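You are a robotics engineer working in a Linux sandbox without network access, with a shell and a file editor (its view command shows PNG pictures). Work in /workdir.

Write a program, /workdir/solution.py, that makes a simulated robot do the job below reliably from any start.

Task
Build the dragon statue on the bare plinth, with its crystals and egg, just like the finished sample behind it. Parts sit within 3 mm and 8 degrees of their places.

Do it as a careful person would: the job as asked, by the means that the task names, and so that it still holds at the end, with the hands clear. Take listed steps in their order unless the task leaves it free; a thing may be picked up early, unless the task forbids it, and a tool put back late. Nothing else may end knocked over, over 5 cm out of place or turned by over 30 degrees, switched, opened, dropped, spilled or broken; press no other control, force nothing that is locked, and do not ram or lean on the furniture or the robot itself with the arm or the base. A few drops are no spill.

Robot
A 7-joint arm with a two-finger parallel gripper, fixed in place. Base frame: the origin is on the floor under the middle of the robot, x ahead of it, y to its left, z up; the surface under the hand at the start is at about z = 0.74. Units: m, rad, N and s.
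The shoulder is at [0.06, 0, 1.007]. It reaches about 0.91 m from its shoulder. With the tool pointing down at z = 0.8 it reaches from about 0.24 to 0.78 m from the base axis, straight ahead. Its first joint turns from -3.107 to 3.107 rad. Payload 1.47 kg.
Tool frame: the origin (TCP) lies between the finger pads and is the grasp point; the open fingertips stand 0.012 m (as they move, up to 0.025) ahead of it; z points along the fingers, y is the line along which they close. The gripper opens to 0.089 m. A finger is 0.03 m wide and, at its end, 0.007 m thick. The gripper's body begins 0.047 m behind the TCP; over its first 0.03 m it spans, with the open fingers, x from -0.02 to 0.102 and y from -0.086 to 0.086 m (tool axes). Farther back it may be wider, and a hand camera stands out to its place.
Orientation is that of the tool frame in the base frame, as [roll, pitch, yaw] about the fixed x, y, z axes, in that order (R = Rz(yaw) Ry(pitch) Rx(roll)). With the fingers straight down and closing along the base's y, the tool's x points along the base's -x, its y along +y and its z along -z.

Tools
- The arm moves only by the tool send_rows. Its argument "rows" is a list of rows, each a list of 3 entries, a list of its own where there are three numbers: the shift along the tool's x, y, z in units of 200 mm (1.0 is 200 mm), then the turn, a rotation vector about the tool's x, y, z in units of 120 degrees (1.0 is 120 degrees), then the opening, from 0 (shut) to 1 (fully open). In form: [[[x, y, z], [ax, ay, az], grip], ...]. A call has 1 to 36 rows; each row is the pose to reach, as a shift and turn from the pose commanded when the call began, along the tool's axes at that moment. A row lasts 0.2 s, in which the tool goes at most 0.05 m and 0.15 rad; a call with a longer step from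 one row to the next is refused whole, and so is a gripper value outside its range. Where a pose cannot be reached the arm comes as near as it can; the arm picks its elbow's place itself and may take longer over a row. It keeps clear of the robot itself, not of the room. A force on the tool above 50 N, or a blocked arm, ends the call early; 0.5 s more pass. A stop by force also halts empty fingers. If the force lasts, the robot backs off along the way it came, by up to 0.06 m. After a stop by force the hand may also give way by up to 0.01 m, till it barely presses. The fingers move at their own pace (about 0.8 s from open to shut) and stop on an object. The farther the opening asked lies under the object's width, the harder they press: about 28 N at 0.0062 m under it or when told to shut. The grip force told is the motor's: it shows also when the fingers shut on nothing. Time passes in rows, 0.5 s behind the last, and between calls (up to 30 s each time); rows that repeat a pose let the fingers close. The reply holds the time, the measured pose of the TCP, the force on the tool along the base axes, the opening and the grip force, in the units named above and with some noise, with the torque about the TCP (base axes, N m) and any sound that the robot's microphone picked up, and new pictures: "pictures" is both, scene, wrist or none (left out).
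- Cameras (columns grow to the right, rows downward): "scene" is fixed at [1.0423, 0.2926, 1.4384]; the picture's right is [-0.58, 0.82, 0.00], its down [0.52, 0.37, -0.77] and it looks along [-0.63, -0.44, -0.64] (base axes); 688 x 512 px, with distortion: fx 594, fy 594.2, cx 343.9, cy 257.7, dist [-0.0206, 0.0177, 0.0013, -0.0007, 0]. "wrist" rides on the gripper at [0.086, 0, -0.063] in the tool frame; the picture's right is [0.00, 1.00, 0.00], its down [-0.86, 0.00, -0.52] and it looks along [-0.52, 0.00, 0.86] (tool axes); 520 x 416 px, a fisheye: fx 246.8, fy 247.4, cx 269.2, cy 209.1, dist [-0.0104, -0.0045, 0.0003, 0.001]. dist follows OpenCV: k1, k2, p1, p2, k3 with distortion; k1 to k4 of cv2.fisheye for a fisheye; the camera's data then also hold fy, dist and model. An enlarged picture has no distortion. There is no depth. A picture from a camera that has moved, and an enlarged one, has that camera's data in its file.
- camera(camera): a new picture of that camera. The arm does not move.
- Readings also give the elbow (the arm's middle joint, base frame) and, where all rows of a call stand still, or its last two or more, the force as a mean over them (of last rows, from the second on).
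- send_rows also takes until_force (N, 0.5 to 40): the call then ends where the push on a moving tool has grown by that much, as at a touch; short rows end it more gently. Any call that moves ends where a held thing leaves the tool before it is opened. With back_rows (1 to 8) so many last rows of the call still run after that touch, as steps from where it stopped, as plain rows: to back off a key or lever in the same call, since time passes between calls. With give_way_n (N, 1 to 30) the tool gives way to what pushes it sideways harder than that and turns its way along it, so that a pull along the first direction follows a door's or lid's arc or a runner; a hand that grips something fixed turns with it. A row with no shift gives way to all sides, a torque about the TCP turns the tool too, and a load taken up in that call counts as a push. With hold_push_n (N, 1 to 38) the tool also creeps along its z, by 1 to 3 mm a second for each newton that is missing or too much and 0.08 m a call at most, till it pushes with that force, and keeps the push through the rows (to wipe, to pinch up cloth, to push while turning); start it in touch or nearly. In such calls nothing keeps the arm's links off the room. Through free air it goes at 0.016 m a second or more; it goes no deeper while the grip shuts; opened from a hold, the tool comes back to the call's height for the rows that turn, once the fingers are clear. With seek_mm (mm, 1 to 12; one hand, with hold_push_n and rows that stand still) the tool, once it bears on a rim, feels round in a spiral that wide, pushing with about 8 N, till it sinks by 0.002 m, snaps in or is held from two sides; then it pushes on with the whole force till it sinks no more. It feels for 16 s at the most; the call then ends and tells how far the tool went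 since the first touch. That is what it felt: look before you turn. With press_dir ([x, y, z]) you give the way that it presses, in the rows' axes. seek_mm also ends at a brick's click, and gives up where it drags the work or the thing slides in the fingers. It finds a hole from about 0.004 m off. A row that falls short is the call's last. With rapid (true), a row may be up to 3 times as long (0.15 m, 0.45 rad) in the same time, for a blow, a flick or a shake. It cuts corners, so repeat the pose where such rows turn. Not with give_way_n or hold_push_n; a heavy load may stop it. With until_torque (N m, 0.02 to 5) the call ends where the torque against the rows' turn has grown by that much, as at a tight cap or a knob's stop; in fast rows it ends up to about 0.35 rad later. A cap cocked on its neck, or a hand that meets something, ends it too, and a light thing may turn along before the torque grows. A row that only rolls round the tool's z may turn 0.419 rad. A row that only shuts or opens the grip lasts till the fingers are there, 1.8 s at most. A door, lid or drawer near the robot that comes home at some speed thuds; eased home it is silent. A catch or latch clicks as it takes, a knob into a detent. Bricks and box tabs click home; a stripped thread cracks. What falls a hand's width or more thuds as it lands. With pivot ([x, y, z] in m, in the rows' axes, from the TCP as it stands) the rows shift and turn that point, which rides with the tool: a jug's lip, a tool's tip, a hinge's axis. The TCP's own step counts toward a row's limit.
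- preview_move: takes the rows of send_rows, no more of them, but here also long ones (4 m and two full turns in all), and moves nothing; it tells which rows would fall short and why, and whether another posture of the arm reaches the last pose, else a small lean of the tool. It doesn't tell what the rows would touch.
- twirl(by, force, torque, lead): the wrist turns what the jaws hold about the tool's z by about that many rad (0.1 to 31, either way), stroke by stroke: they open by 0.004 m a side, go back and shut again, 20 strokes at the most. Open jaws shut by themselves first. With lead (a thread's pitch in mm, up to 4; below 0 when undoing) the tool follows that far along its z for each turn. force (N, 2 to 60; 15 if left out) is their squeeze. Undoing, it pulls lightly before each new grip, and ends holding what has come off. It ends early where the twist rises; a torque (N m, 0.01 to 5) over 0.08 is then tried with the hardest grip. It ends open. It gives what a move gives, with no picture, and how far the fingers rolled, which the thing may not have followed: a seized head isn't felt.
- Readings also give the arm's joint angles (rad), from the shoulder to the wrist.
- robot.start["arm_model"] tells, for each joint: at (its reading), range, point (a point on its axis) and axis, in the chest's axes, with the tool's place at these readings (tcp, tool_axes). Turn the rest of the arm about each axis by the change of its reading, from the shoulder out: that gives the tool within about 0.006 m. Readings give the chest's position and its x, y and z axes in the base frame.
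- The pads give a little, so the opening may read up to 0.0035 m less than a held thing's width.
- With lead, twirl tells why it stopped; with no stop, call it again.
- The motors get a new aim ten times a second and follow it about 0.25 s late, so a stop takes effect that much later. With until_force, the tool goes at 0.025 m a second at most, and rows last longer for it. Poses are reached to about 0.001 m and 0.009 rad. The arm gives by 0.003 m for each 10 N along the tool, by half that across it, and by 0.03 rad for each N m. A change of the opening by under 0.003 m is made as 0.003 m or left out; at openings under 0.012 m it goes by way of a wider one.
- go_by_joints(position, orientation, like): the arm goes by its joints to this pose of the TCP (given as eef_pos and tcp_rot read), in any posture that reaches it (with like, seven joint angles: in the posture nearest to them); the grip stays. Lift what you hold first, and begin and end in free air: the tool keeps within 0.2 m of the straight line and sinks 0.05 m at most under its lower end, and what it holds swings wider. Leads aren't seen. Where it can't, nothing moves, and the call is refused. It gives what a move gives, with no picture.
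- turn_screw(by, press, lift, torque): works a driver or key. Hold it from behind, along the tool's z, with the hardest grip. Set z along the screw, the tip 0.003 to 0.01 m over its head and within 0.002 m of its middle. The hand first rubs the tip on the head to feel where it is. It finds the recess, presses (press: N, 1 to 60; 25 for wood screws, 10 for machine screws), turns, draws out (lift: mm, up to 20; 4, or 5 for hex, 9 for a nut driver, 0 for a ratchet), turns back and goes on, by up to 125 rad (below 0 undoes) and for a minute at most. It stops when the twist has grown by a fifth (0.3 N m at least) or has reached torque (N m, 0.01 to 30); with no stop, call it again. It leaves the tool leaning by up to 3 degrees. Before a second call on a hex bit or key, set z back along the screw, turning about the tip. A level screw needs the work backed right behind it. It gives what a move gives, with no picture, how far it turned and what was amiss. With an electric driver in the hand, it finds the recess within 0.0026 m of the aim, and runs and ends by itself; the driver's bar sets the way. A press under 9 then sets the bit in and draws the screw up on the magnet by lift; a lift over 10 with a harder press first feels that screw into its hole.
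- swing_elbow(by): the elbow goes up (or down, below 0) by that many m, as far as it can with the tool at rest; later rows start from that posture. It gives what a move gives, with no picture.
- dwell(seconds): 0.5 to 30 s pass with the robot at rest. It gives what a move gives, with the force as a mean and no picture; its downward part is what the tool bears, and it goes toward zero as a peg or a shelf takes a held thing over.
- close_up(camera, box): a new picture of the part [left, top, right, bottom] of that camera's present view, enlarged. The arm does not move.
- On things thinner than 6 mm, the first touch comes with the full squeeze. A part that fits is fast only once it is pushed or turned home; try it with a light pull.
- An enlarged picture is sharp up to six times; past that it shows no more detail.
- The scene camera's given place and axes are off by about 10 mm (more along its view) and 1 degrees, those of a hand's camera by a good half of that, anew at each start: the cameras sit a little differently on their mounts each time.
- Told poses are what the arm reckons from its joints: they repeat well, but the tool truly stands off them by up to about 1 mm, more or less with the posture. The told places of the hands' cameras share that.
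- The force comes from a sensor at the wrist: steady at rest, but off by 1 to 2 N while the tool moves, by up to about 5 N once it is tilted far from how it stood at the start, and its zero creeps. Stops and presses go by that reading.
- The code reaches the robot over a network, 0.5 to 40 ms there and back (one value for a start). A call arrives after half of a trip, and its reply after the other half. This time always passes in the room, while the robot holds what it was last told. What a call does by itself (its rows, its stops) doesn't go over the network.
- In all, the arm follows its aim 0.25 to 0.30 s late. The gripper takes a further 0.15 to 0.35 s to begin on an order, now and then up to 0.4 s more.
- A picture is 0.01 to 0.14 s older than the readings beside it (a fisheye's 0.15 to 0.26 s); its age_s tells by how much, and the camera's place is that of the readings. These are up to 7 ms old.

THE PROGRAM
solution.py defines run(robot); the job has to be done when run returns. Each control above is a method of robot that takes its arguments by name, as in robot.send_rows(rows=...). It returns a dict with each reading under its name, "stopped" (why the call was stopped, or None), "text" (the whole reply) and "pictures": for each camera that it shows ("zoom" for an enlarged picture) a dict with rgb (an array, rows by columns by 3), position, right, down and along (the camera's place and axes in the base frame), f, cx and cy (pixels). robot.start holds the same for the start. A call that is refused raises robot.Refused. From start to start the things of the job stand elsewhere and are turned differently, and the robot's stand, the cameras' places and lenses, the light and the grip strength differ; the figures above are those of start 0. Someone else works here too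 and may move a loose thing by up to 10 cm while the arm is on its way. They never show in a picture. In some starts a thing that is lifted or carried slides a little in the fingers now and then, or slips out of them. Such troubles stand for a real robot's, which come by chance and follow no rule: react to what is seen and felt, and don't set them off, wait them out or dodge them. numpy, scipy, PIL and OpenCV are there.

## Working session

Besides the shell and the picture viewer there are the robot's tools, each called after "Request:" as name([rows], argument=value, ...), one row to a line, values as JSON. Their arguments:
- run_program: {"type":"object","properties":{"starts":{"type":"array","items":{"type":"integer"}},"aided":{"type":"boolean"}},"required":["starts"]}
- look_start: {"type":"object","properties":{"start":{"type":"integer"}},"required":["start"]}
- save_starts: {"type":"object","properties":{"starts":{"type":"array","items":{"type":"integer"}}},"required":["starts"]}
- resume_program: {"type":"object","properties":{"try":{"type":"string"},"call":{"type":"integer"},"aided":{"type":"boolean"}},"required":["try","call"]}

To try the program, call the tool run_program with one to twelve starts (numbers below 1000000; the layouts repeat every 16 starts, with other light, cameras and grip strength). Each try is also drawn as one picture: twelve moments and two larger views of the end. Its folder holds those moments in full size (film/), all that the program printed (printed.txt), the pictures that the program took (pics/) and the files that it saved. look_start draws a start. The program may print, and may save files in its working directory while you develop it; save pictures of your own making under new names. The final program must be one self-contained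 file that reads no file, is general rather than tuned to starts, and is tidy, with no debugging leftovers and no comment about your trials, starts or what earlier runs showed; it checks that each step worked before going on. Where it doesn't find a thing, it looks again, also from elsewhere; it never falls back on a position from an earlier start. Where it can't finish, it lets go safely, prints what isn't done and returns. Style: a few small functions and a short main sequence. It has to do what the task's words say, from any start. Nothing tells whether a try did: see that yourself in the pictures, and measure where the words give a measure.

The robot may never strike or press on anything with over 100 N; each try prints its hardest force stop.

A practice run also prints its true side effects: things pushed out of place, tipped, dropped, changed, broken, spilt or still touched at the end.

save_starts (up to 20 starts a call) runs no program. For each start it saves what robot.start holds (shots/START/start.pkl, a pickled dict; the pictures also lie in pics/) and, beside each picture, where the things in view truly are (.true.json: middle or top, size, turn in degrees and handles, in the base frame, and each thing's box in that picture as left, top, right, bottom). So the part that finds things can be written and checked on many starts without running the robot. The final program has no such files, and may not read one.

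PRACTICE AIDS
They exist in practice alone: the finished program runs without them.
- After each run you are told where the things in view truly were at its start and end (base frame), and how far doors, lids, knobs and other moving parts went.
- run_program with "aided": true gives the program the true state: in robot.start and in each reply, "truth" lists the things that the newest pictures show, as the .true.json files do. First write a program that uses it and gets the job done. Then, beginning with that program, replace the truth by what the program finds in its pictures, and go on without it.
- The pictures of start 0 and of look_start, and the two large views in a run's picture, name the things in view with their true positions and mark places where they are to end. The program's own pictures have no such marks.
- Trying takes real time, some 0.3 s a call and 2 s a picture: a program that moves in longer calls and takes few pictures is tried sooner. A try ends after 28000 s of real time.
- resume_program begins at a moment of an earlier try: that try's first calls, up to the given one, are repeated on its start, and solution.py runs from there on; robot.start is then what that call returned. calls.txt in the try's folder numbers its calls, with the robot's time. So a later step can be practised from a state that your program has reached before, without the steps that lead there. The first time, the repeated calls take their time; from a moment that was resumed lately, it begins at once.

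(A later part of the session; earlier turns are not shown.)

```bash
cd /workdir; ls; ls dev src; wc -l src/*.py
```

```text
dev
pics
runs
shots
solution.py
src
start0
v
dev:
b_kit_first.py
base.py
build.py
cal4.npy
ed.py
ex1.py
ex10.py
ex11.py
ex12.py
ex13.py
ex14.py
ex15.py
ex16.py
ex17.py
ex18.py
ex19.py
ex2.py
ex20.py
ex3.py
ex4.py
ex5.py
ex6.py
ex7.py
ex8.py
ex9.py
hooks.py
lg.sh
lib.py
log.sh
model.py
mont.py
mot.py
plib.py
qlog.py
refine.py
rlib.py
sets.pkl
sheet.py
solution_run024.py
solution_run031.py
src_ctx10a
src_ctx11a
src_ctx4a
src_ctx5a
src_ctx5b
src_ctx6
src_ctx8a
src_ctx9a
src_run022
src_run030
src_run032
sumy.py
t1.py
t10.py
t11.py
t12.py
t13.py
t14.py
t15.py
t16.py
t17.py
t18.py
t19.py
t2.py
t20.py
t21.py
t22.py
t23.py
t24.py
t25.py
t26.py
t27.py
t28.py
t29.py
t3.py
t30.py
t31.py
t32.py
t33.py
t34.py
t35.py
t36.py
t4.py
t40.py
t41.py
t42.py
t43.py
t44.py
t45.py
t46.py
t47.py
t48.py
t49.py
t5.py
t50.py
t51.py
t52.py
t53.py
t54.py
t55.py
t56.py
t57.py
t58.py
t59.py
t6.py
t60.py
t61.py
t62.py
t63.py
t64.py
t7.py
t70.py
t71.py
t72.py
t73.py
t74.py
t8.py
t9.py
vis.py

src:
a_geom.py
b_kit.py
bb_scene.py
c_pic.py
d_plinth.py
e_fit.py
f_arm.py
g_find.py
h_plan.py
i_hand.py
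j_job.py
   79 src/a_geom.py
  150 src/b_kit.py
  212 src/bb_scene.py
   76 src/c_pic.py
   74 src/d_plinth.py
  199 src/e_fit.py
  198 src/f_arm.py
  204 src/g_find.py
  256 src/h_plan.py
  183 src/i_hand.py
   65 src/j_job.py
 1696 total
```

```bash
cd /workdir; cat src/a_geom.py src/b_kit.py src/bb_scene.py
```

```text
"""Builds the dragon statue: finds the plinth and the parts with the hand camera, then plugs in one part after another."""
from dataclasses import dataclass, replace
from functools import cache, cached_property

import cv2
import numpy as np
from scipy import ndimage
from scipy.optimize import least_squares, linear_sum_assignment
from scipy.spatial import ConvexHull, cKDTree
from scipy.spatial.transform import Rotation

MM = 0.001
DEG = np.pi / 180
UP = np.array([0.0, 0.0, 1.0])
DICE = np.random.default_rng(0)
inv, norm = np.linalg.inv, np.linalg.norm


class Trouble(Exception):
    """A step that cannot be done."""


# ---------------------------------------------------------------- poses (4 x 4 matrices)

def pose(at=(0, 0, 0), turn=(0, 0, 0)):
    T = np.zeros((*np.broadcast(at, turn).shape[:-1], 4, 4))
    T[..., :3, :3], T[..., :3, 3], T[..., 3, 3] = Rotation.from_rotvec(turn).as_matrix(), at, 1
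    return T


def upright(at, yaw):
    return pose(at, yaw * UP)


def shifted(T, by):
    return pose(by) @ T


def at_height(T, z):
    return shifted(T, (z - T[2, 3]) * UP)


def apply(T, points):
    return np.asarray(points) @ T[:3, :3].T + T[:3, 3]


def apply_each(poses, points):
    return points @ poses[:, :3, :3].transpose(0, 2, 1) + poses[:, None, :3, 3]


def turn_of(T):
    return Rotation.from_matrix(T[:3, :3]).as_rotvec()


def apart(A, B):
    """The distance and the angle between two poses."""
    return norm(A[:3, 3] - B[:3, 3]), norm(turn_of(inv(A) @ B))


def halfway(A, B):
    return A @ pose((inv(A) @ B)[:3, 3] / 2, turn_of(inv(A) @ B) / 2)


def tilt_of(T):
    return np.arccos(np.clip(T[..., 2, 2], -1, 1))


def heading(T):
    return np.arctan2(T[1, 0], T[0, 0])


def wrap(angle):
    return (angle + np.pi) % (2 * np.pi) - np.pi


def unit(v):
    return v / np.maximum(norm(v, axis=-1, keepdims=True), 1e-12)


# ---------------------------------------------------------------- the kit (mm; x to the dragon's front, origin at the peg's root)

PLINTH_TOP = (206, 132)
PLINTH_SIZE = (214, 140, 28)
STAND_SIZE = (44, 44, 18)
BOARD_SIZE, BOARD_MIDDLE = (680, 320, 16), (0, 20)
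WING_SWEEP, WING_POST, POST_SIZE = 148 * DEG, (30, 0, 15), (10, 14, 33)
GRAIN = 2.5 * MM
GLOBE = np.array([[np.cos(a) * np.cos(b), np.sin(a) * np.cos(b), np.sin(b)]
                  for a in np.arange(0, 360, 15) * DEG for b in np.arange(-90, 91, 15) * DEG]).round(6)


def hull(*nodes, roundness=1):
    """One convex piece around nodes (x, y, z, radius or three radii); roundness 0 makes the nodes boxes."""
    return [np.vstack([[x, y, z] + np.sign(GLOBE) * abs(GLOBE) ** roundness * r for x, y, z, r in nodes]) * MM]


def loft(*nodes, roundness=1):
    return [hull(*ends, roundness=roundness)[0] for ends in zip(nodes, nodes[1:])]


def lathe(*rings, roundness=1):
    return hull(*[(0, 0, z, (r, r, 0)) for z, r in rings], roundness=roundness)


def paired(pieces):
    return pieces + [piece * [1, -1, 1] for piece in pieces]


def tail_shape():
    skin = lathe((0, 9.7), (5, 10.3)) + loft(
        (8.8, 0.3, 12.7, 10.0), (-7.0, 0.6, 12.5, 9.0), (-16.1, 5.0, 13.1, 8.6), (-24.1, 11.8, 16.3, 7.4),
        (-26.9, 20.6, 22.0, 6.4), (-26.3, 31.3, 31.2, 5.2), (-17.9, 39.5, 44.5, 3.5))
    return skin, hull((-22.5, 44.2, 47.9, 0), (-20.5, 35.7, 49.8, 0), (-12.9, 33.9, 45.8, 0), (-12.4, 45.4, 42.4, 0), (-7.2, 45.1, 61.8, 0)), []


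def body_shape():
    trunk = loft((-12.4, 0, 3, (24.3, 22.2, 0)), (-11.1, 0, 15, (33.2, 24.9, 0)), (-7.5, 0, 30, (29.7, 24.9, 0)), (-0.8, 0, 40, (29.3, 22.9, 0)),
                 (2.5, 0, 50, (28.3, 21.8, 0)), (6.0, 0, 62, (32.4, 24.4, 0)), (6.8, 0, 74, (28.8, 21.9, 0)), roundness=0.8)
    legs = (loft((24.2, 17.1, 44.1, 7.0), (31.8, 19.2, 26.0, 5.4), (37.3, 17.3, 9.2, 5.0))
            + loft((-21.8, 22.0, 22.6, 8.2), (-5.7, 23.8, 20.8, 8.0), (-13.8, 26.5, 5.9, 4.5), (5.7, 26.8, 5.6, 4.4)))
    belly = loft((20, 0, 10, (3, 11, 2)), (28, 0, 40, (3, 11, 2)), (35, 0, 60, (3, 11, 2)), (34, 0, 72, (3, 11, 2)), roundness=0.3)
    spines = loft((-45, 0, 14, (4, 2, 2)), (-30, 0, 50, (4, 2, 2)), (-23, 0, 72, (4, 2, 2)))
    claws = hull((44, 17, 3, (5, 5, 3))) + hull((14, 26, 4, (6, 5, 3)))
    return trunk + paired(legs), belly + spines + paired(claws), []


def neck_shape():
    skin = loft(*[(x, 0, z, (13.0 - z / 50 * 3.0, 11.6 - z / 50 * 2.4, 0)) for x, z in [(0.8, 0), (-0.1, 12), (2.0, 25), (6.1, 38), (8.8, 50)]], roundness=0.8)
    plates = loft((11, 0, 5, (2, 7, 2)), (11, 0, 22, (2, 7, 2)), (16, 0, 45, (2, 7, 2)), roundness=0.3)
    return skin, plates + loft((-14, 0, 7, (4, 2, 2)), (-13, 0, 22, (4, 2, 2)), (-5, 0, 46, (4, 2, 2))), []


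def head_shape():
    skull = hull((-11.0, 0, 14.7, (0, 7.5, 7.3)), (-4, 0, 16.1, (0, 9.5, 9.7)), (4, 0, 14.4, (0, 12.2, 13.2)), (12, 0, 16.5, (0, 9.7, 9.1)),
                 (31.9, 0, 13.3, (0, 4.2, 4.4)))
    horns = paired(loft((-3, 8, 19, 3.5), (-11, 13, 27, 3), (-17, 15, 36, 2), (-21, 14, 44, 1)) + hull((9, 10, 19, 3)))
    return skull + lathe((0, 9.1), (6, 9.6)) + hull((7.7, 0, 5.9, 5.0), (23.8, 0, -0.4, 2.7)), horns, horns


def wing_shape(side):
    elbow = (10.6, 0, 71.8)
    tips = [(86.8, 0, 99.4), (92.7, 0, 60.6), (69.0, 0, 29.3), (33.8, 0, 14.8)]
    rim = [tips[0], (78.2, 0, 86.0), (81.6, 0, 70.9), tips[1], (76.5, 0, 54.5), (67.6, 0, 42.2), tips[2], (50.3, 0, 31.4), (38.8, 0, 25.0), tips[3], (3, 0, 14.8)]
    arm = lathe((0, 6.7), (7.1, 7.0)) + loft((0, 0, 7, 5.5), (-0.0, 0, 30, 5.8), (3.8, 0, 52, 5.2), (11.5, 0, 70.9, 4.8))
    ribs = [hull((*elbow, 3.9), (*tip, 2.1))[0] for tip in tips]
    web, fan = ([hull(*[(*corner, (0, 2.4, 0)) for corner in (elbow, *edge)])[0] for edge in zip(line, line[1:])] for line in (rim, tips))
    claw = hull((11, 0, 75, 2), (10, 0, 84, 0.5))
    return [[apply(upright((0, 0, 0), side * WING_SWEEP), piece) for piece in group] for group in (arm + ribs + web, claw, fan)]


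def egg_shape():
    return lathe((0, 7.4), (4, 10.8), (9, 12.3), (15, 12.6), (26, 9.8), (31, 6.2), (33.2, 2.3)), [], []


def crystal_shape(height):
    return lathe((0, 8.1), (height - 15.9, 9.6), (height, 0), roundness=0), [], []


@dataclass
class Part:
    """A part: where it plugs in, its peg, where the pads hold it, and its shape.

    The shape is the skin in the part's own colour, the trim in other colours, and what the pads bear on besides the skin."""
    name: str
    colour: str
    parent: str
    socket: tuple
    peg_width: float
    peg_length: float
    grip: tuple
    shape: tuple
    grip_yaw: float = 0
    symmetry: int = 1

    def __post_init__(self):
        half = self.peg_width / 2
        peg = lathe((0, half), (2.5 - self.peg_length, half), (-self.peg_length, half - 1.5), roundness=0)
        self.skin, self.trim, hard, self.peg = ([piece[ConvexHull(piece).vertices] for piece in group] for group in (*self.shape, peg))
        self.pieces = self.skin + self.trim + self.peg
        self.corners = np.vstack(self.pieces)
        self.middle = (self.corners.min(0) + self.corners.max(0)) / 2
        self.radius = norm(self.corners - self.middle, axis=1).max()
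        self.inside, self.surface, normals, owners = sample_solid(self.pieces)
        self.centre_of_mass, self.weight = self.inside.mean(0), len(self.inside) * GRAIN ** 3 * 1e4
        self.solid = sample_solid(self.skin + self.peg + hard)[1]
        picks = spread_out(self.surface, 110)
        self.marks, self.normals, self.coloured = self.surface[picks], normals[picks], owners[picks] < len(self.skin)


def spread_out(points, count):
    """The numbers of so many of the points, each as far from those before it as can be."""
    picks, gaps = [0], np.inf
    while len(picks) < count:
        gaps = np.minimum(gaps, norm(points - points[picks[-1]], axis=1))
        picks.append(gaps.argmax())
    return picks


def lattice(low, high, pitch):
    return np.stack(np.meshgrid(*[np.arange(a, b + 1e-9, step) for a, b, step in np.broadcast(low, high, pitch)], indexing="ij"), axis=-1)


def sample_solid(pieces):
    """Points inside a union of convex pieces, points on its surface, and the normals and the pieces' numbers there."""
    corners = np.vstack(pieces)
    grid = lattice(corners.min(0) - GRAIN / 2, corners.max(0) + GRAIN, GRAIN).reshape(-1, 3)
    height, normal, owner = np.ones(len(grid)), np.zeros_like(grid), np.zeros(len(grid))
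    for number, piece in enumerate(pieces):
        faces = ConvexHull(piece).equations
        near = np.flatnonzero(((grid > piece.min(0) - GRAIN) & (grid < piece.max(0) + GRAIN)).all(1))
        above = grid[near] @ faces[:, :3].T + faces[:, 3]
        closer = above.max(1) < height[near]
        height[near[closer]], normal[near[closer]], owner[near[closer]] = above.max(1)[closer], faces[above.argmax(1)[closer], :3], number
    shell = abs(height) < GRAIN / 2
    return grid[height < 0], (grid - height[:, None] * normal)[shell], normal[shell], owner[shell]


KIT = {part.name: part for part in [
    Part("tail", "red", "plinth", (-66, -10, 0), 10, 14.5, (11, 0, 21.5), tail_shape(), -3 * DEG),
    Part("egg", "gold", "plinth", (12, 46, 0), 8, 12, (0, 0, 22), egg_shape(), symmetry=4),
    Part("short crystal", "green", "plinth", (78, 38, 0), 8, 12, (0, 0, 23), crystal_shape(40), symmetry=4),
    Part("tall crystal", "blue", "plinth", (78, -38, 0), 8, 12, (0, 0, 32), crystal_shape(62), symmetry=4),
    Part("body", "red", "plinth", (0, -10, 0), 16, 15, (6, 0, 60), body_shape()),
    Part("neck", "red", "body", (21, 0, 74), 10, 13, (4, 0, 32), neck_shape()),
    Part("right wing", "red", "body", (-5, -12, 74), 8, 13, (-11, -7, 54), wing_shape(-1), -WING_SWEEP),
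    Part("left wing", "red", "body", (-5, 12, 74), 8, 13, (-11, 7, 54), wing_shape(1), WING_SWEEP),
    Part("head", "red", "neck", (8, 0, 50), 8, 12, (9, 0, 22.5), head_shape())]}


# ---------------------------------------------------------------- the hand and what is in its way

SHOULDER = np.array([0.06, 0.0, 1.007])
REACH, WRIST_BEHIND, WRIST_ASIDE = 0.637, 0.247, 0.076
MAX_OPENING, MAX_ROLL, MAX_LEAN = 0.089, 2.7, 64 * DEG
CELL, MAP = 3 * MM, 400


def hand(at, yaw, tilt=0.0):
    """A pose of the tool, pointing down but for a tilt about the line along which it closes."""
    return upright(at, yaw) @ pose(turn=(0, -tilt, 0)) @ pose(turn=(np.pi, 0, 0))


def lean_of(T):
    """The turn that takes straight down to the tool's direction."""
    return unit(np.cross(-UP, T[:3, 2])) * np.arccos(np.clip(-T[2, 2], -1, 1))


def yaw_of(T):
    """The tool's heading with its lean taken out."""
    x, y = (T[..., k, 0] * (1 - T[..., 2, 2]) + T[..., k, 2] * T[..., 2, 0] for k in (0, 1))
    return np.arctan2(y, x)


def bearing(T):
    return np.arctan2(T[..., 1, 3], T[..., 0, 3] - SHOULDER[0])


def roll_of(T):
    """About the angle of the arm's last joint."""
    return wrap(bearing(T) - yaw_of(T))


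def wrist_of(T):
    along = T[..., :3, 2]
    behind = T[..., :3, 3] - WRIST_BEHIND * along
    return behind + WRIST_ASIDE * unit(np.cross(np.cross(along, SHOULDER - behind), along))


def spare_reach(T):
    return REACH - norm(wrist_of(T) - SHOULDER, axis=-1)


def outward(T):
    """The axis about which a tool at T turns to point away from the shoulder."""
    return np.array([np.sin(bearing(T)), -np.cos(bearing(T)), 0])


def within_reach(T):
    """The pose, leaned outward if the arm is too short for it."""
    T, step = T.copy(), pose(turn=0.005 * outward(T))
    for _ in range(200):
        if spare_reach(T) >= 0:
            break
        T[:3, :3] = step[:3, :3] @ T[:3, :3]
    return T


def fingertip(opening):
    """How far the fingertips stand ahead of the TCP: they swing on links, and so draw back as they open."""
    return np.sqrt((55 * MM) ** 2 - (opening / 2 - 8.6 * MM) ** 2) - 30 * MM


def gripper_boxes(opening):
    """The hand as boxes (lower and upper corner) in the tool frame; those on the side of +y come first."""
    w, tip = opening / 2 / MM, fingertip(opening) / MM
    half = np.array([[-15, w, tip - 10, 15, w + 9, tip], [-15, w, -15, 15, w + 16, tip - 10], [-16, w, -22, 16, w + 20, -15],
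                     [-18, w, -32, 18, w + 28, -22], [-19, 12, -62, 19, min(w + 54, 88), -32], [-20, 0, -75, 20, 54, -47],
                     [-40, 0, -200, 40, 54, -65], [66, -24, -100, 104, 24, -47], [20, 0, -120, 70, 24, -65],
                     [-66, 0, -135, 0, 26, -80]]).reshape(-1, 2, 3) * MM
    return np.vstack([half, np.sort(half * [1, -1, 1], axis=1)])


def box_corners(boxes):
    return boxes[:, np.array(list(np.ndindex(2, 2, 2))), [0, 1, 2]].reshape(-1, 3)


@cache
def hand_points(opening):
    """Points about 12 mm apart on the outside of the hand."""
    boxes = gripper_boxes(opening)
    points = np.vstack([lattice(low, high, (high - low) / np.ceil((high - low) / 0.012)).reshape(-1, 3) for low, high in boxes])
    inside = (points > boxes[:, :1] + [MM, -MM, -MM]) & (points < boxes[:, 1:] - MM)
    return points[~inside.all(2).any(0)].astype(np.float32)


def box_gap(points, boxes):
    """The least distance between points and boxes, below 0 inside, up to 3 cm."""
    points, (low, high) = points.T.copy(), boxes.transpose(1, 0, 2)[..., None]
    points = points.compress(((points > low.min(0) - 0.03) & (points < high.max(0) + 0.03)).all(0), axis=1)
    gaps = np.maximum(low - points, points - high)
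    return (norm(np.maximum(gaps, 0), axis=1) + np.minimum(gaps.max(1), 0)).min(initial=0.03)


def hand_clearance(T, opening, points):
    local = apply(inv(T), points)
    local[:, 1] = abs(local[:, 1])
    return box_gap(local, gripper_boxes(opening)[:10])


def block_under(T, size):
    return T, np.array([[[-0.5, -0.5, -1], [0.5, 0.5, 0]]]) * size * MM


def block_top(T, box):
    return apply(T, lattice(box[0, 0] * [1, 1, 0], box[0, 1], 2 * MM)[:, :, 0])


def block_rim(T, box):
    top = block_top(T, box)
    return np.vstack([top[0], top[-1], top[:, 0], top[:, -1]])


@dataclass(frozen=True)
class Scene:
    """The floor's height, the parts' poses by name, the blocks as (pose, box) by name, and points on other things."""
    floor: float
    poses: dict
    blocks: dict
    clutter: np.ndarray

    @property
    def plinth(self):
        return self.blocks["plinth"][0]

    @property
    def board_top(self):
        return self.floor + BOARD_SIZE[2] * MM

    @property
    def stand_top(self):
        return self.board_top + STAND_SIZE[2] * MM

    def over_board(self, point, margins=0):
        board, box = self.blocks["board"]
        return (apply(inv(board), point)[:2] * [[-1], [1]] < box[0, 1, :2] + margins).all()

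    def home(self, part):
        """The pose in which the part belongs."""
        return (self.plinth if part.parent == "plinth" else self.home(KIT[part.parent])) @ pose(np.array(part.socket) * MM)

    def seated(self, part):
        """Whether the part sits in its place, as far as it was seen."""
        if part.name not in self.poses:
            return False
        off = inv(self.home(part)) @ self.poses[part.name]
        angle = tilt_of(off) if part.symmetry == 4 else norm(turn_of(off))
        return -5 * MM < off[2, 3] < 2.5 * MM and norm(off[:2, 3]) < 4.5 * MM and angle < 10 * DEG

    def without(self, name):
        return replace(self, poses={other: T for other, T in self.poses.items() if other != name})

    def with_part(self, name, T):
        return replace(self, poses={**self.poses, name: T})

    def with_block(self, name, T, size=STAND_SIZE):
        return replace(self, blocks={**self.blocks, name: block_under(T, size)})

    def with_stand(self, part, T):
        """The scene with the stand of a part that stands at T, and the post on which a wing leans."""
        scene, post = self.with_block(part.name, T), T @ upright((0, 0, 0), part.grip_yaw) @ pose(np.array(WING_POST) * MM)
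        return scene.with_block("post of the " + part.name, post, POST_SIZE) if "wing" in part.name else scene

    def with_clutter(self, *clouds):
        return replace(self, clutter=np.vstack([self.clutter, *clouds]))

    @cached_property
    def things(self):
        return np.vstack([self.clutter, *(apply(T, KIT[name].surface) for name, T in self.poses.items())])

    @cached_property
    def points(self):
        return np.vstack([self.things, *(block_rim(*block) for block in self.blocks.values())])

    @cached_property
    def tree(self):
        return cKDTree(self.points)

    @cached_property
    def relief(self):
        """How high things stand, as a map with its middle at the base and cells of CELL."""
        tops = np.vstack([self.things, *(block_top(*block).reshape(-1, 3) for block in self.blocks.values())])
        heights = np.full((2 * MAP, 2 * MAP), self.floor, np.float32)
        np.maximum.at(heights, tuple(np.clip(tops[:, 1::-1] / CELL + MAP, 0, 2 * MAP - 1).round().astype(int).T), tops[:, 2])
        return heights

    def headroom(self, poses, points, spread=0):
        """For each of many poses, how high each of the points stands over the relief, widened by so many cells."""
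        x, y, z = ((poses[:, k, :3] @ points.T + poses[:, k, 3:]).astype(np.float32) for k in range(3))
        relief = cv2.dilate(self.relief, np.ones((2 * spread + 1,) * 2)) if spread else self.relief
        return z - cv2.remap(relief, x / CELL + MAP, y / CELL + MAP, cv2.INTER_NEAREST)

    def open_to(self, tools, openings):
        """Roughly, for many poses at once, whether the hand can come down to them."""
        clear, steps = np.zeros(len(tools), bool), np.round(openings / (4 * MM))
        for step in np.unique(steps):
            clear[steps == step] = self.headroom(tools[steps == step].astype(np.float32), hand_points(step * 4 * MM)).min(1) > 0
        return clear

    def ground_gap(self, points):
        """How near the points come to the floor and to the blocks, up to 3 cm."""
        return min([points[:, 2].min() - self.floor, *(box_gap(apply(inv(T), points), box) for T, box in self.blocks.values())])

    def gap(self, points):
        return min(self.ground_gap(points), self.tree.query(points, distance_upper_bound=0.03)[0].min())

    def clearance(self, T, opening, load=None):
        """How near the hand and the wrist come to anything, and the points that the hand carries, up to 3 cm."""
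        return min(self.ground_gap(apply(T, box_corners(gripper_boxes(opening)))), hand_clearance(T, opening, self.points),
                   self.tree.query(wrist_of(T))[0] - 0.06, np.inf if load is None else self.gap(apply(T, load)))
```

```bash
cd /workdir; cat src/c_pic.py src/d_plinth.py src/e_fit.py
```

```text
# ---------------------------------------------------------------- pictures

DARK = 0.4


class Picture:
    """A picture with the state of the hand; `mount` corrects the camera's told place and `gains` its colour cast."""

    def __init__(self, data, tcp, opening, mount, gains=1):
        self.lens, self.tcp, self.opening, self.mount = data, tcp, opening, mount
        self.rgb = cv2.GaussianBlur((data["rgb"] * gains).astype(np.float32), (0, 0), 0.8)
        axes = np.column_stack([data["right"], data["down"], data["along"]])
        self.told = pose(data["position"], Rotation.from_matrix(axes).as_rotvec())

    @property
    def camera(self):
        return self.told @ self.mount

    @property
    def eye(self):
        return self.camera[:3, 3]

    def project(self, points):
        return pixels(self.lens, apply(inv(self.camera), points)).astype(np.float32)

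    def sample(self, points):
        """The colours at a 2-D array of points; NaN outside the picture."""
        return cv2.remap(self.rgb, self.project(points), None, cv2.INTER_LINEAR, borderValue=(np.nan,) * 3)


def pixels(lens, q):
    """Where points given in the camera's axes show in its picture."""
    if lens.get("model") == "fisheye":
        off = np.maximum(norm(q[..., :2], axis=-1, keepdims=True), 1e-9)
        angle = np.arctan2(off, q[..., 2:])
        flat = q[..., :2] / off * angle * np.polyval([*lens["dist"][::-1], 1], angle ** 2)
    else:
        flat = q[..., :2] / np.maximum(q[..., 2:], 5 * MM)
    return flat * [lens["f"], lens.get("fy", lens["f"])] + [lens["cx"], lens["cy"]]


def tint(rgb, colour):
    """How much the pixels have this colour: about 0 for grey, 0.5 for the colour in full."""
    r, g, b = np.moveaxis(rgb, -1, 0)
    rg, rb, gb = ((more - less) / (more + less + 12) for more, less in ((r, g), (r, b), (g, b)))
    return np.minimum(*{"red": (rg, rb + 0.1), "green": (-rg, gb + 0.25), "blue": (-rb, 0.25 - rg), "gold": (gb, 0.7 - rg)}[colour])


def find_edges(picture, points, across, reach, colour=None):
    """Seeks an edge from each point along `across`: where the colour or the dark ends, or else the sharpest change.

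    Returns the points found and which of them are clear."""
    steps = np.linspace(-reach, reach, 33)
    lines = points[:, None] + steps[:, None] * across[:, None]
    along = unit(np.cross(across, points - picture.eye))[:, None]
    rgb = sum(picture.sample(lines + side * MM * along) for side in (-0.5, 0, 0.5)) / 3
    blur = max(1.5, 0.3 * MM / (steps[1] - steps[0]))

    def slope(values):
        return np.nan_to_num(ndimage.gaussian_filter1d(values, blur, axis=1, order=1, mode="nearest")) * blur * 2.5

    if colour:
        rise = DARK * np.maximum(slope(np.log(rgb.max(2) + 25)), 0) - slope(tint(rgb, colour))
    else:
        rise = norm(slope(rgb), axis=2) / (np.nan_to_num(rgb).mean((1, 2))[:, None] + 20)
    best = np.clip((rise * (1 - 0.4 * (steps / reach) ** 2)).argmax(1), 1, len(steps) - 2)
    before, peak, after = (rise[np.arange(len(best)), best + k] for k in (-1, 0, 1))
    fine = np.clip(0.5 * (before - after) / np.minimum(before - 2 * peak + after, -1e-9), -1, 1)
    return points + (steps[best] + fine * (steps[1] - steps[0]))[:, None] * across, peak > 0.07


def soften(miss, scale):
    """Residuals for least squares in which outliers weigh little."""
    return np.sign(miss) * np.sqrt(np.log1p((miss / scale) ** 2))


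# ---------------------------------------------------------------- the plinth

def square_edges(x, y, length, width, count):
    """Points on the sides of a level rectangle (mm), and their tangents."""
    tangents = np.repeat([[0, 1, 0], [-1, 0, 0], [0, -1, 0], [1, 0, 0]], count, axis=0)
    along = np.tile(np.linspace(-0.3, 0.3, count), 4)[:, None]
    return ((np.cross(tangents, UP) / 2 + tangents * along) * [length, width, 0] + [x, y, 0]) * MM, tangents


def plinth_sockets(filled=()):
    return [(*part.socket[:2], part.peg_width + 0.3) for part in KIT.values() if part.parent == "plinth" and part.name not in filled]


def match_plinth(picture, centre, span, yaws, pitch):
    """The best match of the bare plinth's top within `span` of `centre`: its score and its pose."""
    def grid(half):
        ticks = np.arange(-round(half / pitch), round(half / pitch) + 1) * pitch
        return np.stack([*np.meshgrid(ticks, ticks), np.zeros((len(ticks),) * 2)], axis=-1)

    def detail(image):
        return image - 0.8 * cv2.GaussianBlur(image, (0, 0), 10 * MM / pitch)

    view = detail(np.log(np.nan_to_num(picture.sample(grid(span + 0.14) + centre).mean(2), nan=60) + 20))
    best = (-1, None)
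    for yaw in yaws:
        flat = apply(upright((0, 0, 0), -yaw), grid(0.14))[..., :2] / MM
        top = (abs(flat) < np.array(PLINTH_TOP) / 2).all(2).astype(np.float32)
        for x, y, size in plinth_sockets():
            top[(abs(flat - [x, y]) < size / 2).all(2)] = -0.5
        _, score, _, at = cv2.minMaxLoc(cv2.matchTemplate(view, detail(top), cv2.TM_CCOEFF_NORMED))
        if score > best[0]:
            best = (score, upright(centre + [at[0] * pitch - span, at[1] * pitch - span, 0], yaw))
    return best


def calibrate(pictures, guess, filled=()):
    """Fits the plinth's pose to its edges, and the camera's mount too while it is bare; also tells the share of edges that agree."""
    edges = [square_edges(0, 0, *PLINTH_TOP, 9)] + [square_edges(x, y, size, size, 3) for x, y, size in plinth_sockets(filled)]
    points, tangents = (np.vstack(group) for group in zip(*edges))
    yaws = heading(guess) + np.arange(-4, 4.1, 1) * DEG
    seen, known = [match_plinth(picture, guess[:3, 3], 0.03, yaws, 1 * MM)[1] for picture in pictures], pictures[0].mount

    def unpack(x):
        return guess @ upright(x[:3], x[3]), known if filled else known @ pose(x[4:7], x[7:])

    def trace(picture, T, reach):
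        placed = apply(T, points)
        found, clear = find_edges(picture, placed, unit(np.cross(tangents @ T[:3, :3].T, placed - picture.eye)), reach)
        return apply(inv(picture.camera), found), clear

    def errors(x):
        plinth, mount = unpack(x)
        cameras = [inv(plinth) @ picture.told @ mount for picture in pictures]
        return np.array([(unit(np.cross(tangents, ray @ C[:3, :3].T)) * (C[:3, 3] - points)).sum(1) for C, ray in zip(cameras, rays)])

    x = np.zeros(10)
    for reach in (4 * MM, 2 * MM, 1.2 * MM):
        rays, clear = map(np.array, zip(*[trace(picture, T, reach) for picture, T in zip(pictures, seen)]))
        for scale in (10 * MM, reach / 5):
            x = least_squares(lambda x: soften(errors(x)[clear], scale), x, x_scale=0.01).x
        plinth, mount = unpack(x)
        seen = [plinth] * len(pictures)
        for picture in pictures:
            picture.mount = mount
    return plinth, mount, (clear & (abs(errors(x)) < 0.6 * MM)).mean()


def colour_gains(pictures, plinth):
    """The gains that make the plinth's top grey."""
    top = apply(plinth, lattice((-0.09, -0.05, 0), (0.09, 0.05, 0), 0.01)[:, :, 0])
    grey = np.nanmedian([picture.sample(top) for picture in pictures], axis=(0, 1, 2))
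    return grey.mean() / grey


# ---------------------------------------------------------------- fitting a part's outline to pictures

def hidden(picture, points, scene):
    """Which points show against the hand or lie behind a block."""
    behind = np.zeros(len(points), bool)
    for (T, boxes), depth in [((picture.tcp, gripper_boxes(picture.opening)), np.inf), *((block, 1) for block in scene.blocks.values())]:
        eye = apply(inv(T), picture.eye)
        hits = (boxes[:, :, None] - eye) / (apply(inv(T), points) - eye + 1e-12)
        enter, leave = hits.min(1).max(2), hits.max(1).min(2)
        behind |= ((0 < enter) & (enter < np.minimum(leave, depth))).any(0)
    return behind


class Sketch:
    """A small flat view from an eye toward a point, in which parts are drawn."""

    def __init__(self, eye, centre, radius, size):
        self.camera = pose(eye, Rotation.align_vectors([unit(centre - eye)], [UP])[0].as_rotvec())
        self.lens = {"f": size / 2 * norm(centre - eye) / radius, "cx": size / 2, "cy": size / 2}
        self.mask = np.zeros((size, size), np.uint8)

    def flat(self, points):
        return pixels(self.lens, apply(inv(self.camera), points)).astype(np.float32)

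    def draw(self, points, value=1):
        """Fills the convex hull of the points, and returns its corners in turn."""
        u = self.flat(points)
        ring = cv2.convexHull(u, returnPoints=False)[:, 0]
        cv2.fillConvexPoly(self.mask, (u[ring] * 8).astype(np.int32), value, shift=3)
        return ring

    def draw_parts(self, poses, value=1):
        for name, T in poses.items():
            part = KIT[name]
            u = self.flat(apply(T, part.corners[::7]))
            if (u.max(0) > 0).all() and (u.min(0) < len(self.mask)).all():
                for piece in part.pieces:
                    self.draw(apply(T, piece), value)

    def covered(self, points):
        u = np.clip(self.flat(points).round().astype(int), 0, len(self.mask) - 1)
        return self.mask[u[:, 1], u[:, 0]] > 0

    def trace(self, pieces, T):
        """Draws the pieces, and returns points all round each of them and the outward directions there."""
        points, tangents, eye = [], [], self.camera[:3, 3]
        for piece in pieces:
            piece = apply(T, piece)
            ring = piece[self.draw(piece)]
            sides = np.roll(ring, -1, axis=0) - ring
            lengths = norm(np.cross(sides, unit(ring - eye)), axis=1)
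            ticks = np.arange(0, lengths.sum(), 1.5 * MM)
            k = np.searchsorted(lengths.cumsum(), ticks, side="right")
            points.append(ring[k] + sides[k] * (1 - (lengths.cumsum()[k] - ticks) / lengths[k])[:, None])
            tangents.append(sides[k])
        return np.vstack(points), unit(np.cross(np.vstack(tangents), np.vstack(points) - eye))


def contours(part, T, picture, scene, margin):
    """The visible edges of the skin, the peg and the sockets, as (points, directions across, colour within)."""
    sketch = Sketch(picture.eye, apply(T, part.middle), 1.5 * part.radius + margin, 600)
    sketch.draw_parts(scene.poses)
    for piece in part.trim:
        sketch.draw(apply(T, piece))
    for pieces, colour in ((part.skin, part.colour), (part.peg, None)):
        points, across = sketch.trace(pieces, T)
        keep = np.isfinite(picture.sample(points[None])[0, :, 0])
        for out in (0.8 * MM, margin):
            keep &= ~sketch.covered(points + out * across)
        for out in (-1 * MM, margin):
            keep &= ~hidden(picture, points + out * across, scene)
        yield points[keep], across[keep], colour
    yield *socket_rims(part, T, picture, scene), None


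def socket_rims(part, T, picture, scene):
    """Points on the visible rims of the part's sockets, and the directions across them."""
    points, tangents = np.zeros((2, 0, 3))
    for child in KIT.values():
        if child.parent == part.name and unit(apply(inv(T), picture.eye) - np.array(child.socket) * MM)[2] > 0.3:
            rim, along = square_edges(*child.socket[:2], *[child.peg_width + 0.3] * 2, 4)
            points, tangents = np.vstack([points, apply(T, rim + child.socket[2] * MM * UP)]), np.vstack([tangents, along @ T[:3, :3].T])
    if not len(points):
        return points, tangents
    sketch = Sketch(picture.eye, apply(T, part.middle), 1.5 * part.radius, 200)
    sketch.draw_parts({name: P for name, P in scene.poses.items() if name != part.parent})
    keep = ~sketch.covered(points) & ~hidden(picture, points, scene) & np.isfinite(picture.sample(points[None])[0, :, 0])
    return points[keep], unit(np.cross(tangents, points - picture.eye))[keep]


@dataclass
class Fit:
    """A pose, and how many points of the outline agree with the pictures and how many don't."""
    pose: np.ndarray
    hits: int = 0
    misses: int = 0

    @property
    def share(self):
        return self.hits / (self.hits + self.misses + 10)

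    @property
    def score(self):
        return self.hits - self.misses / 2


def fit(part, guess, pictures, scene, slack=(30, 30, 30, 30, 30, 30), frame=None, reaches=(8, 5, 3, 2, 1.5), held=False):
    """Refines a part's pose. It is likely to be off by `slack` (mm and degrees), along and about the axes of `frame`.

    A held part's pose is in the tool's frame; a small shift between the camera and the arm is then fitted with it."""
    frame = pose(apply(guess, part.middle)) if frame is None else frame
    scale = np.r_[slack, [2 * held] * 3] * np.repeat([MM, DEG, MM], 3)

    def placed(x):
        return frame @ pose(*np.split(x * scale, 3)[:2]) @ inv(frame) @ guess

    def errors(x):
        return ((apply(placed(x), local) - found) * across).sum(1) + drift @ (x * scale)[6:]

    x = np.zeros(9)
    for reach in np.array(reaches) * MM:
        edges = []
        for picture in pictures:
            base = picture.tcp if held else np.eye(4)
            T = shifted(base @ placed(x), (x * scale)[6:])
            for points, normals, colour in contours(part, T, picture, scene, min(reach, 3 * MM)):
                if len(points):
                    seen, clear = find_edges(picture, points, normals, reach, colour)
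                    edges.append((apply(inv(T), points), apply(inv(base), seen), normals @ base[:3, :3], normals, clear))
        if not edges:
            return Fit(guess)
        local, found, across, drift, clear = map(np.concatenate, zip(*edges))
        x = least_squares(lambda x: np.r_[soften(errors(x)[clear], reach / 3), 3 * soften(x, 1)], x, max_nfev=12).x
    good = clear & (abs(errors(x)) < 0.9 * MM)
    return Fit(placed(x), good.sum(), (~good).sum())


def best_fit(part, guesses, pictures, scene, **options):
    return max((fit(part, T, pictures, scene, **options) for T in guesses), key=lambda result: result.score)


def known(picture, scene):
    """The pixels that show a thing of the scene, or lie outside the lens's circle."""
    mask, u = (picture.rgb.max(2) < 4).astype(np.uint8), picture.project(scene.things).round().astype(int)
    u = u[((u >= 0) & (u < mask.shape[::-1])).all(1)]
    mask[u[:, 1], u[:, 0]] = 1
    return cv2.dilate(mask, np.ones((5, 5))) > 0


def likeness(part, pictures, scene, blur, held=False):
    """A function that tells for many poses how well the part's colour shows inside their outlines and not around them."""
    shades = [np.clip(tint(picture.rgb, part.colour) / 0.4, 0, 1) - 0.4 for picture in pictures]
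    shades = [cv2.GaussianBlur(shade * ~known(picture, scene), (0, 0), blur * len(shade)) for picture, shade in zip(pictures, shades)]

    def judge(poses):
        total = 0
        for picture, shade in zip(pictures, shades):
            placed = picture.tcp @ poses if held else poses
            within, around = (apply_each(placed, part.marks + out * MM * part.normals) for out in (-1, 5))
            rim = np.exp(-((around - within) @ unit(picture.eye - within[0, 0]) / (2 * MM)) ** 2)
            within, around = (cv2.remap(shade, picture.project(points), None, cv2.INTER_LINEAR) for points in (within, around))
            total += (within * part.coloured).mean(1) - 0.4 * np.average(around, 1, rim)
        return total

    return judge


def distinct(part, poses, count):
    """The first so many of the poses that differ clearly from each other."""
    clouds, left, kept = apply_each(poses, part.marks[:20]), np.ones(len(poses), bool), []
    while len(kept) < count and left.any():
        kept.append(left.argmax())
        left &= norm(clouds - clouds[kept[-1]], axis=2).mean(1) > min(10 * MM, part.radius / 5)
    return poses[kept]


def swarm(part, centre, pictures, scene, held=False):
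    """Random poses round a point, jostled till they look most like the part; the likeliest come first."""
    offset = pose(part.centre_of_mass)
    poses = pose(DICE.normal(centre, part.radius / 5, (2000, 3)), Rotation.random(2000, DICE).as_rotvec()) @ inv(offset)
    for stride, rounds, survivors in [(0.3, 25, 600), (0.15, 40, 150), (0.06, 60, 150)]:
        judge = likeness(part, pictures, scene, 0.12 * stride, held)
        scores = judge(poses)
        for _ in range(rounds):
            shift, turn = DICE.normal(0, stride, (2, len(poses), 3)) * DICE.uniform(0.2, 1, (2, len(poses), 1))
            trials = poses @ offset @ pose(0.6 * part.radius * shift, turn) @ inv(offset)
            better = (marks := judge(trials)) > scores
            poses[better], scores[better] = trials[better], marks[better]
        poses = distinct(part, poses[np.argsort(-scores)], survivors)
    return poses


def wide_fit(part, guesses, pictures, scene, **options):
    """The best fit from very many guesses, of which the first that differ are tried."""
    rough = [fit(part, T, pictures, scene, reaches=(7, 4), **options) for T in distinct(part, guesses, 24)]
    rough.sort(key=lambda result: -result.score)
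    return best_fit(part, [result.pose for result in rough[:6]], pictures, scene, reaches=(5, 3, 2, 1.5), **options)
```

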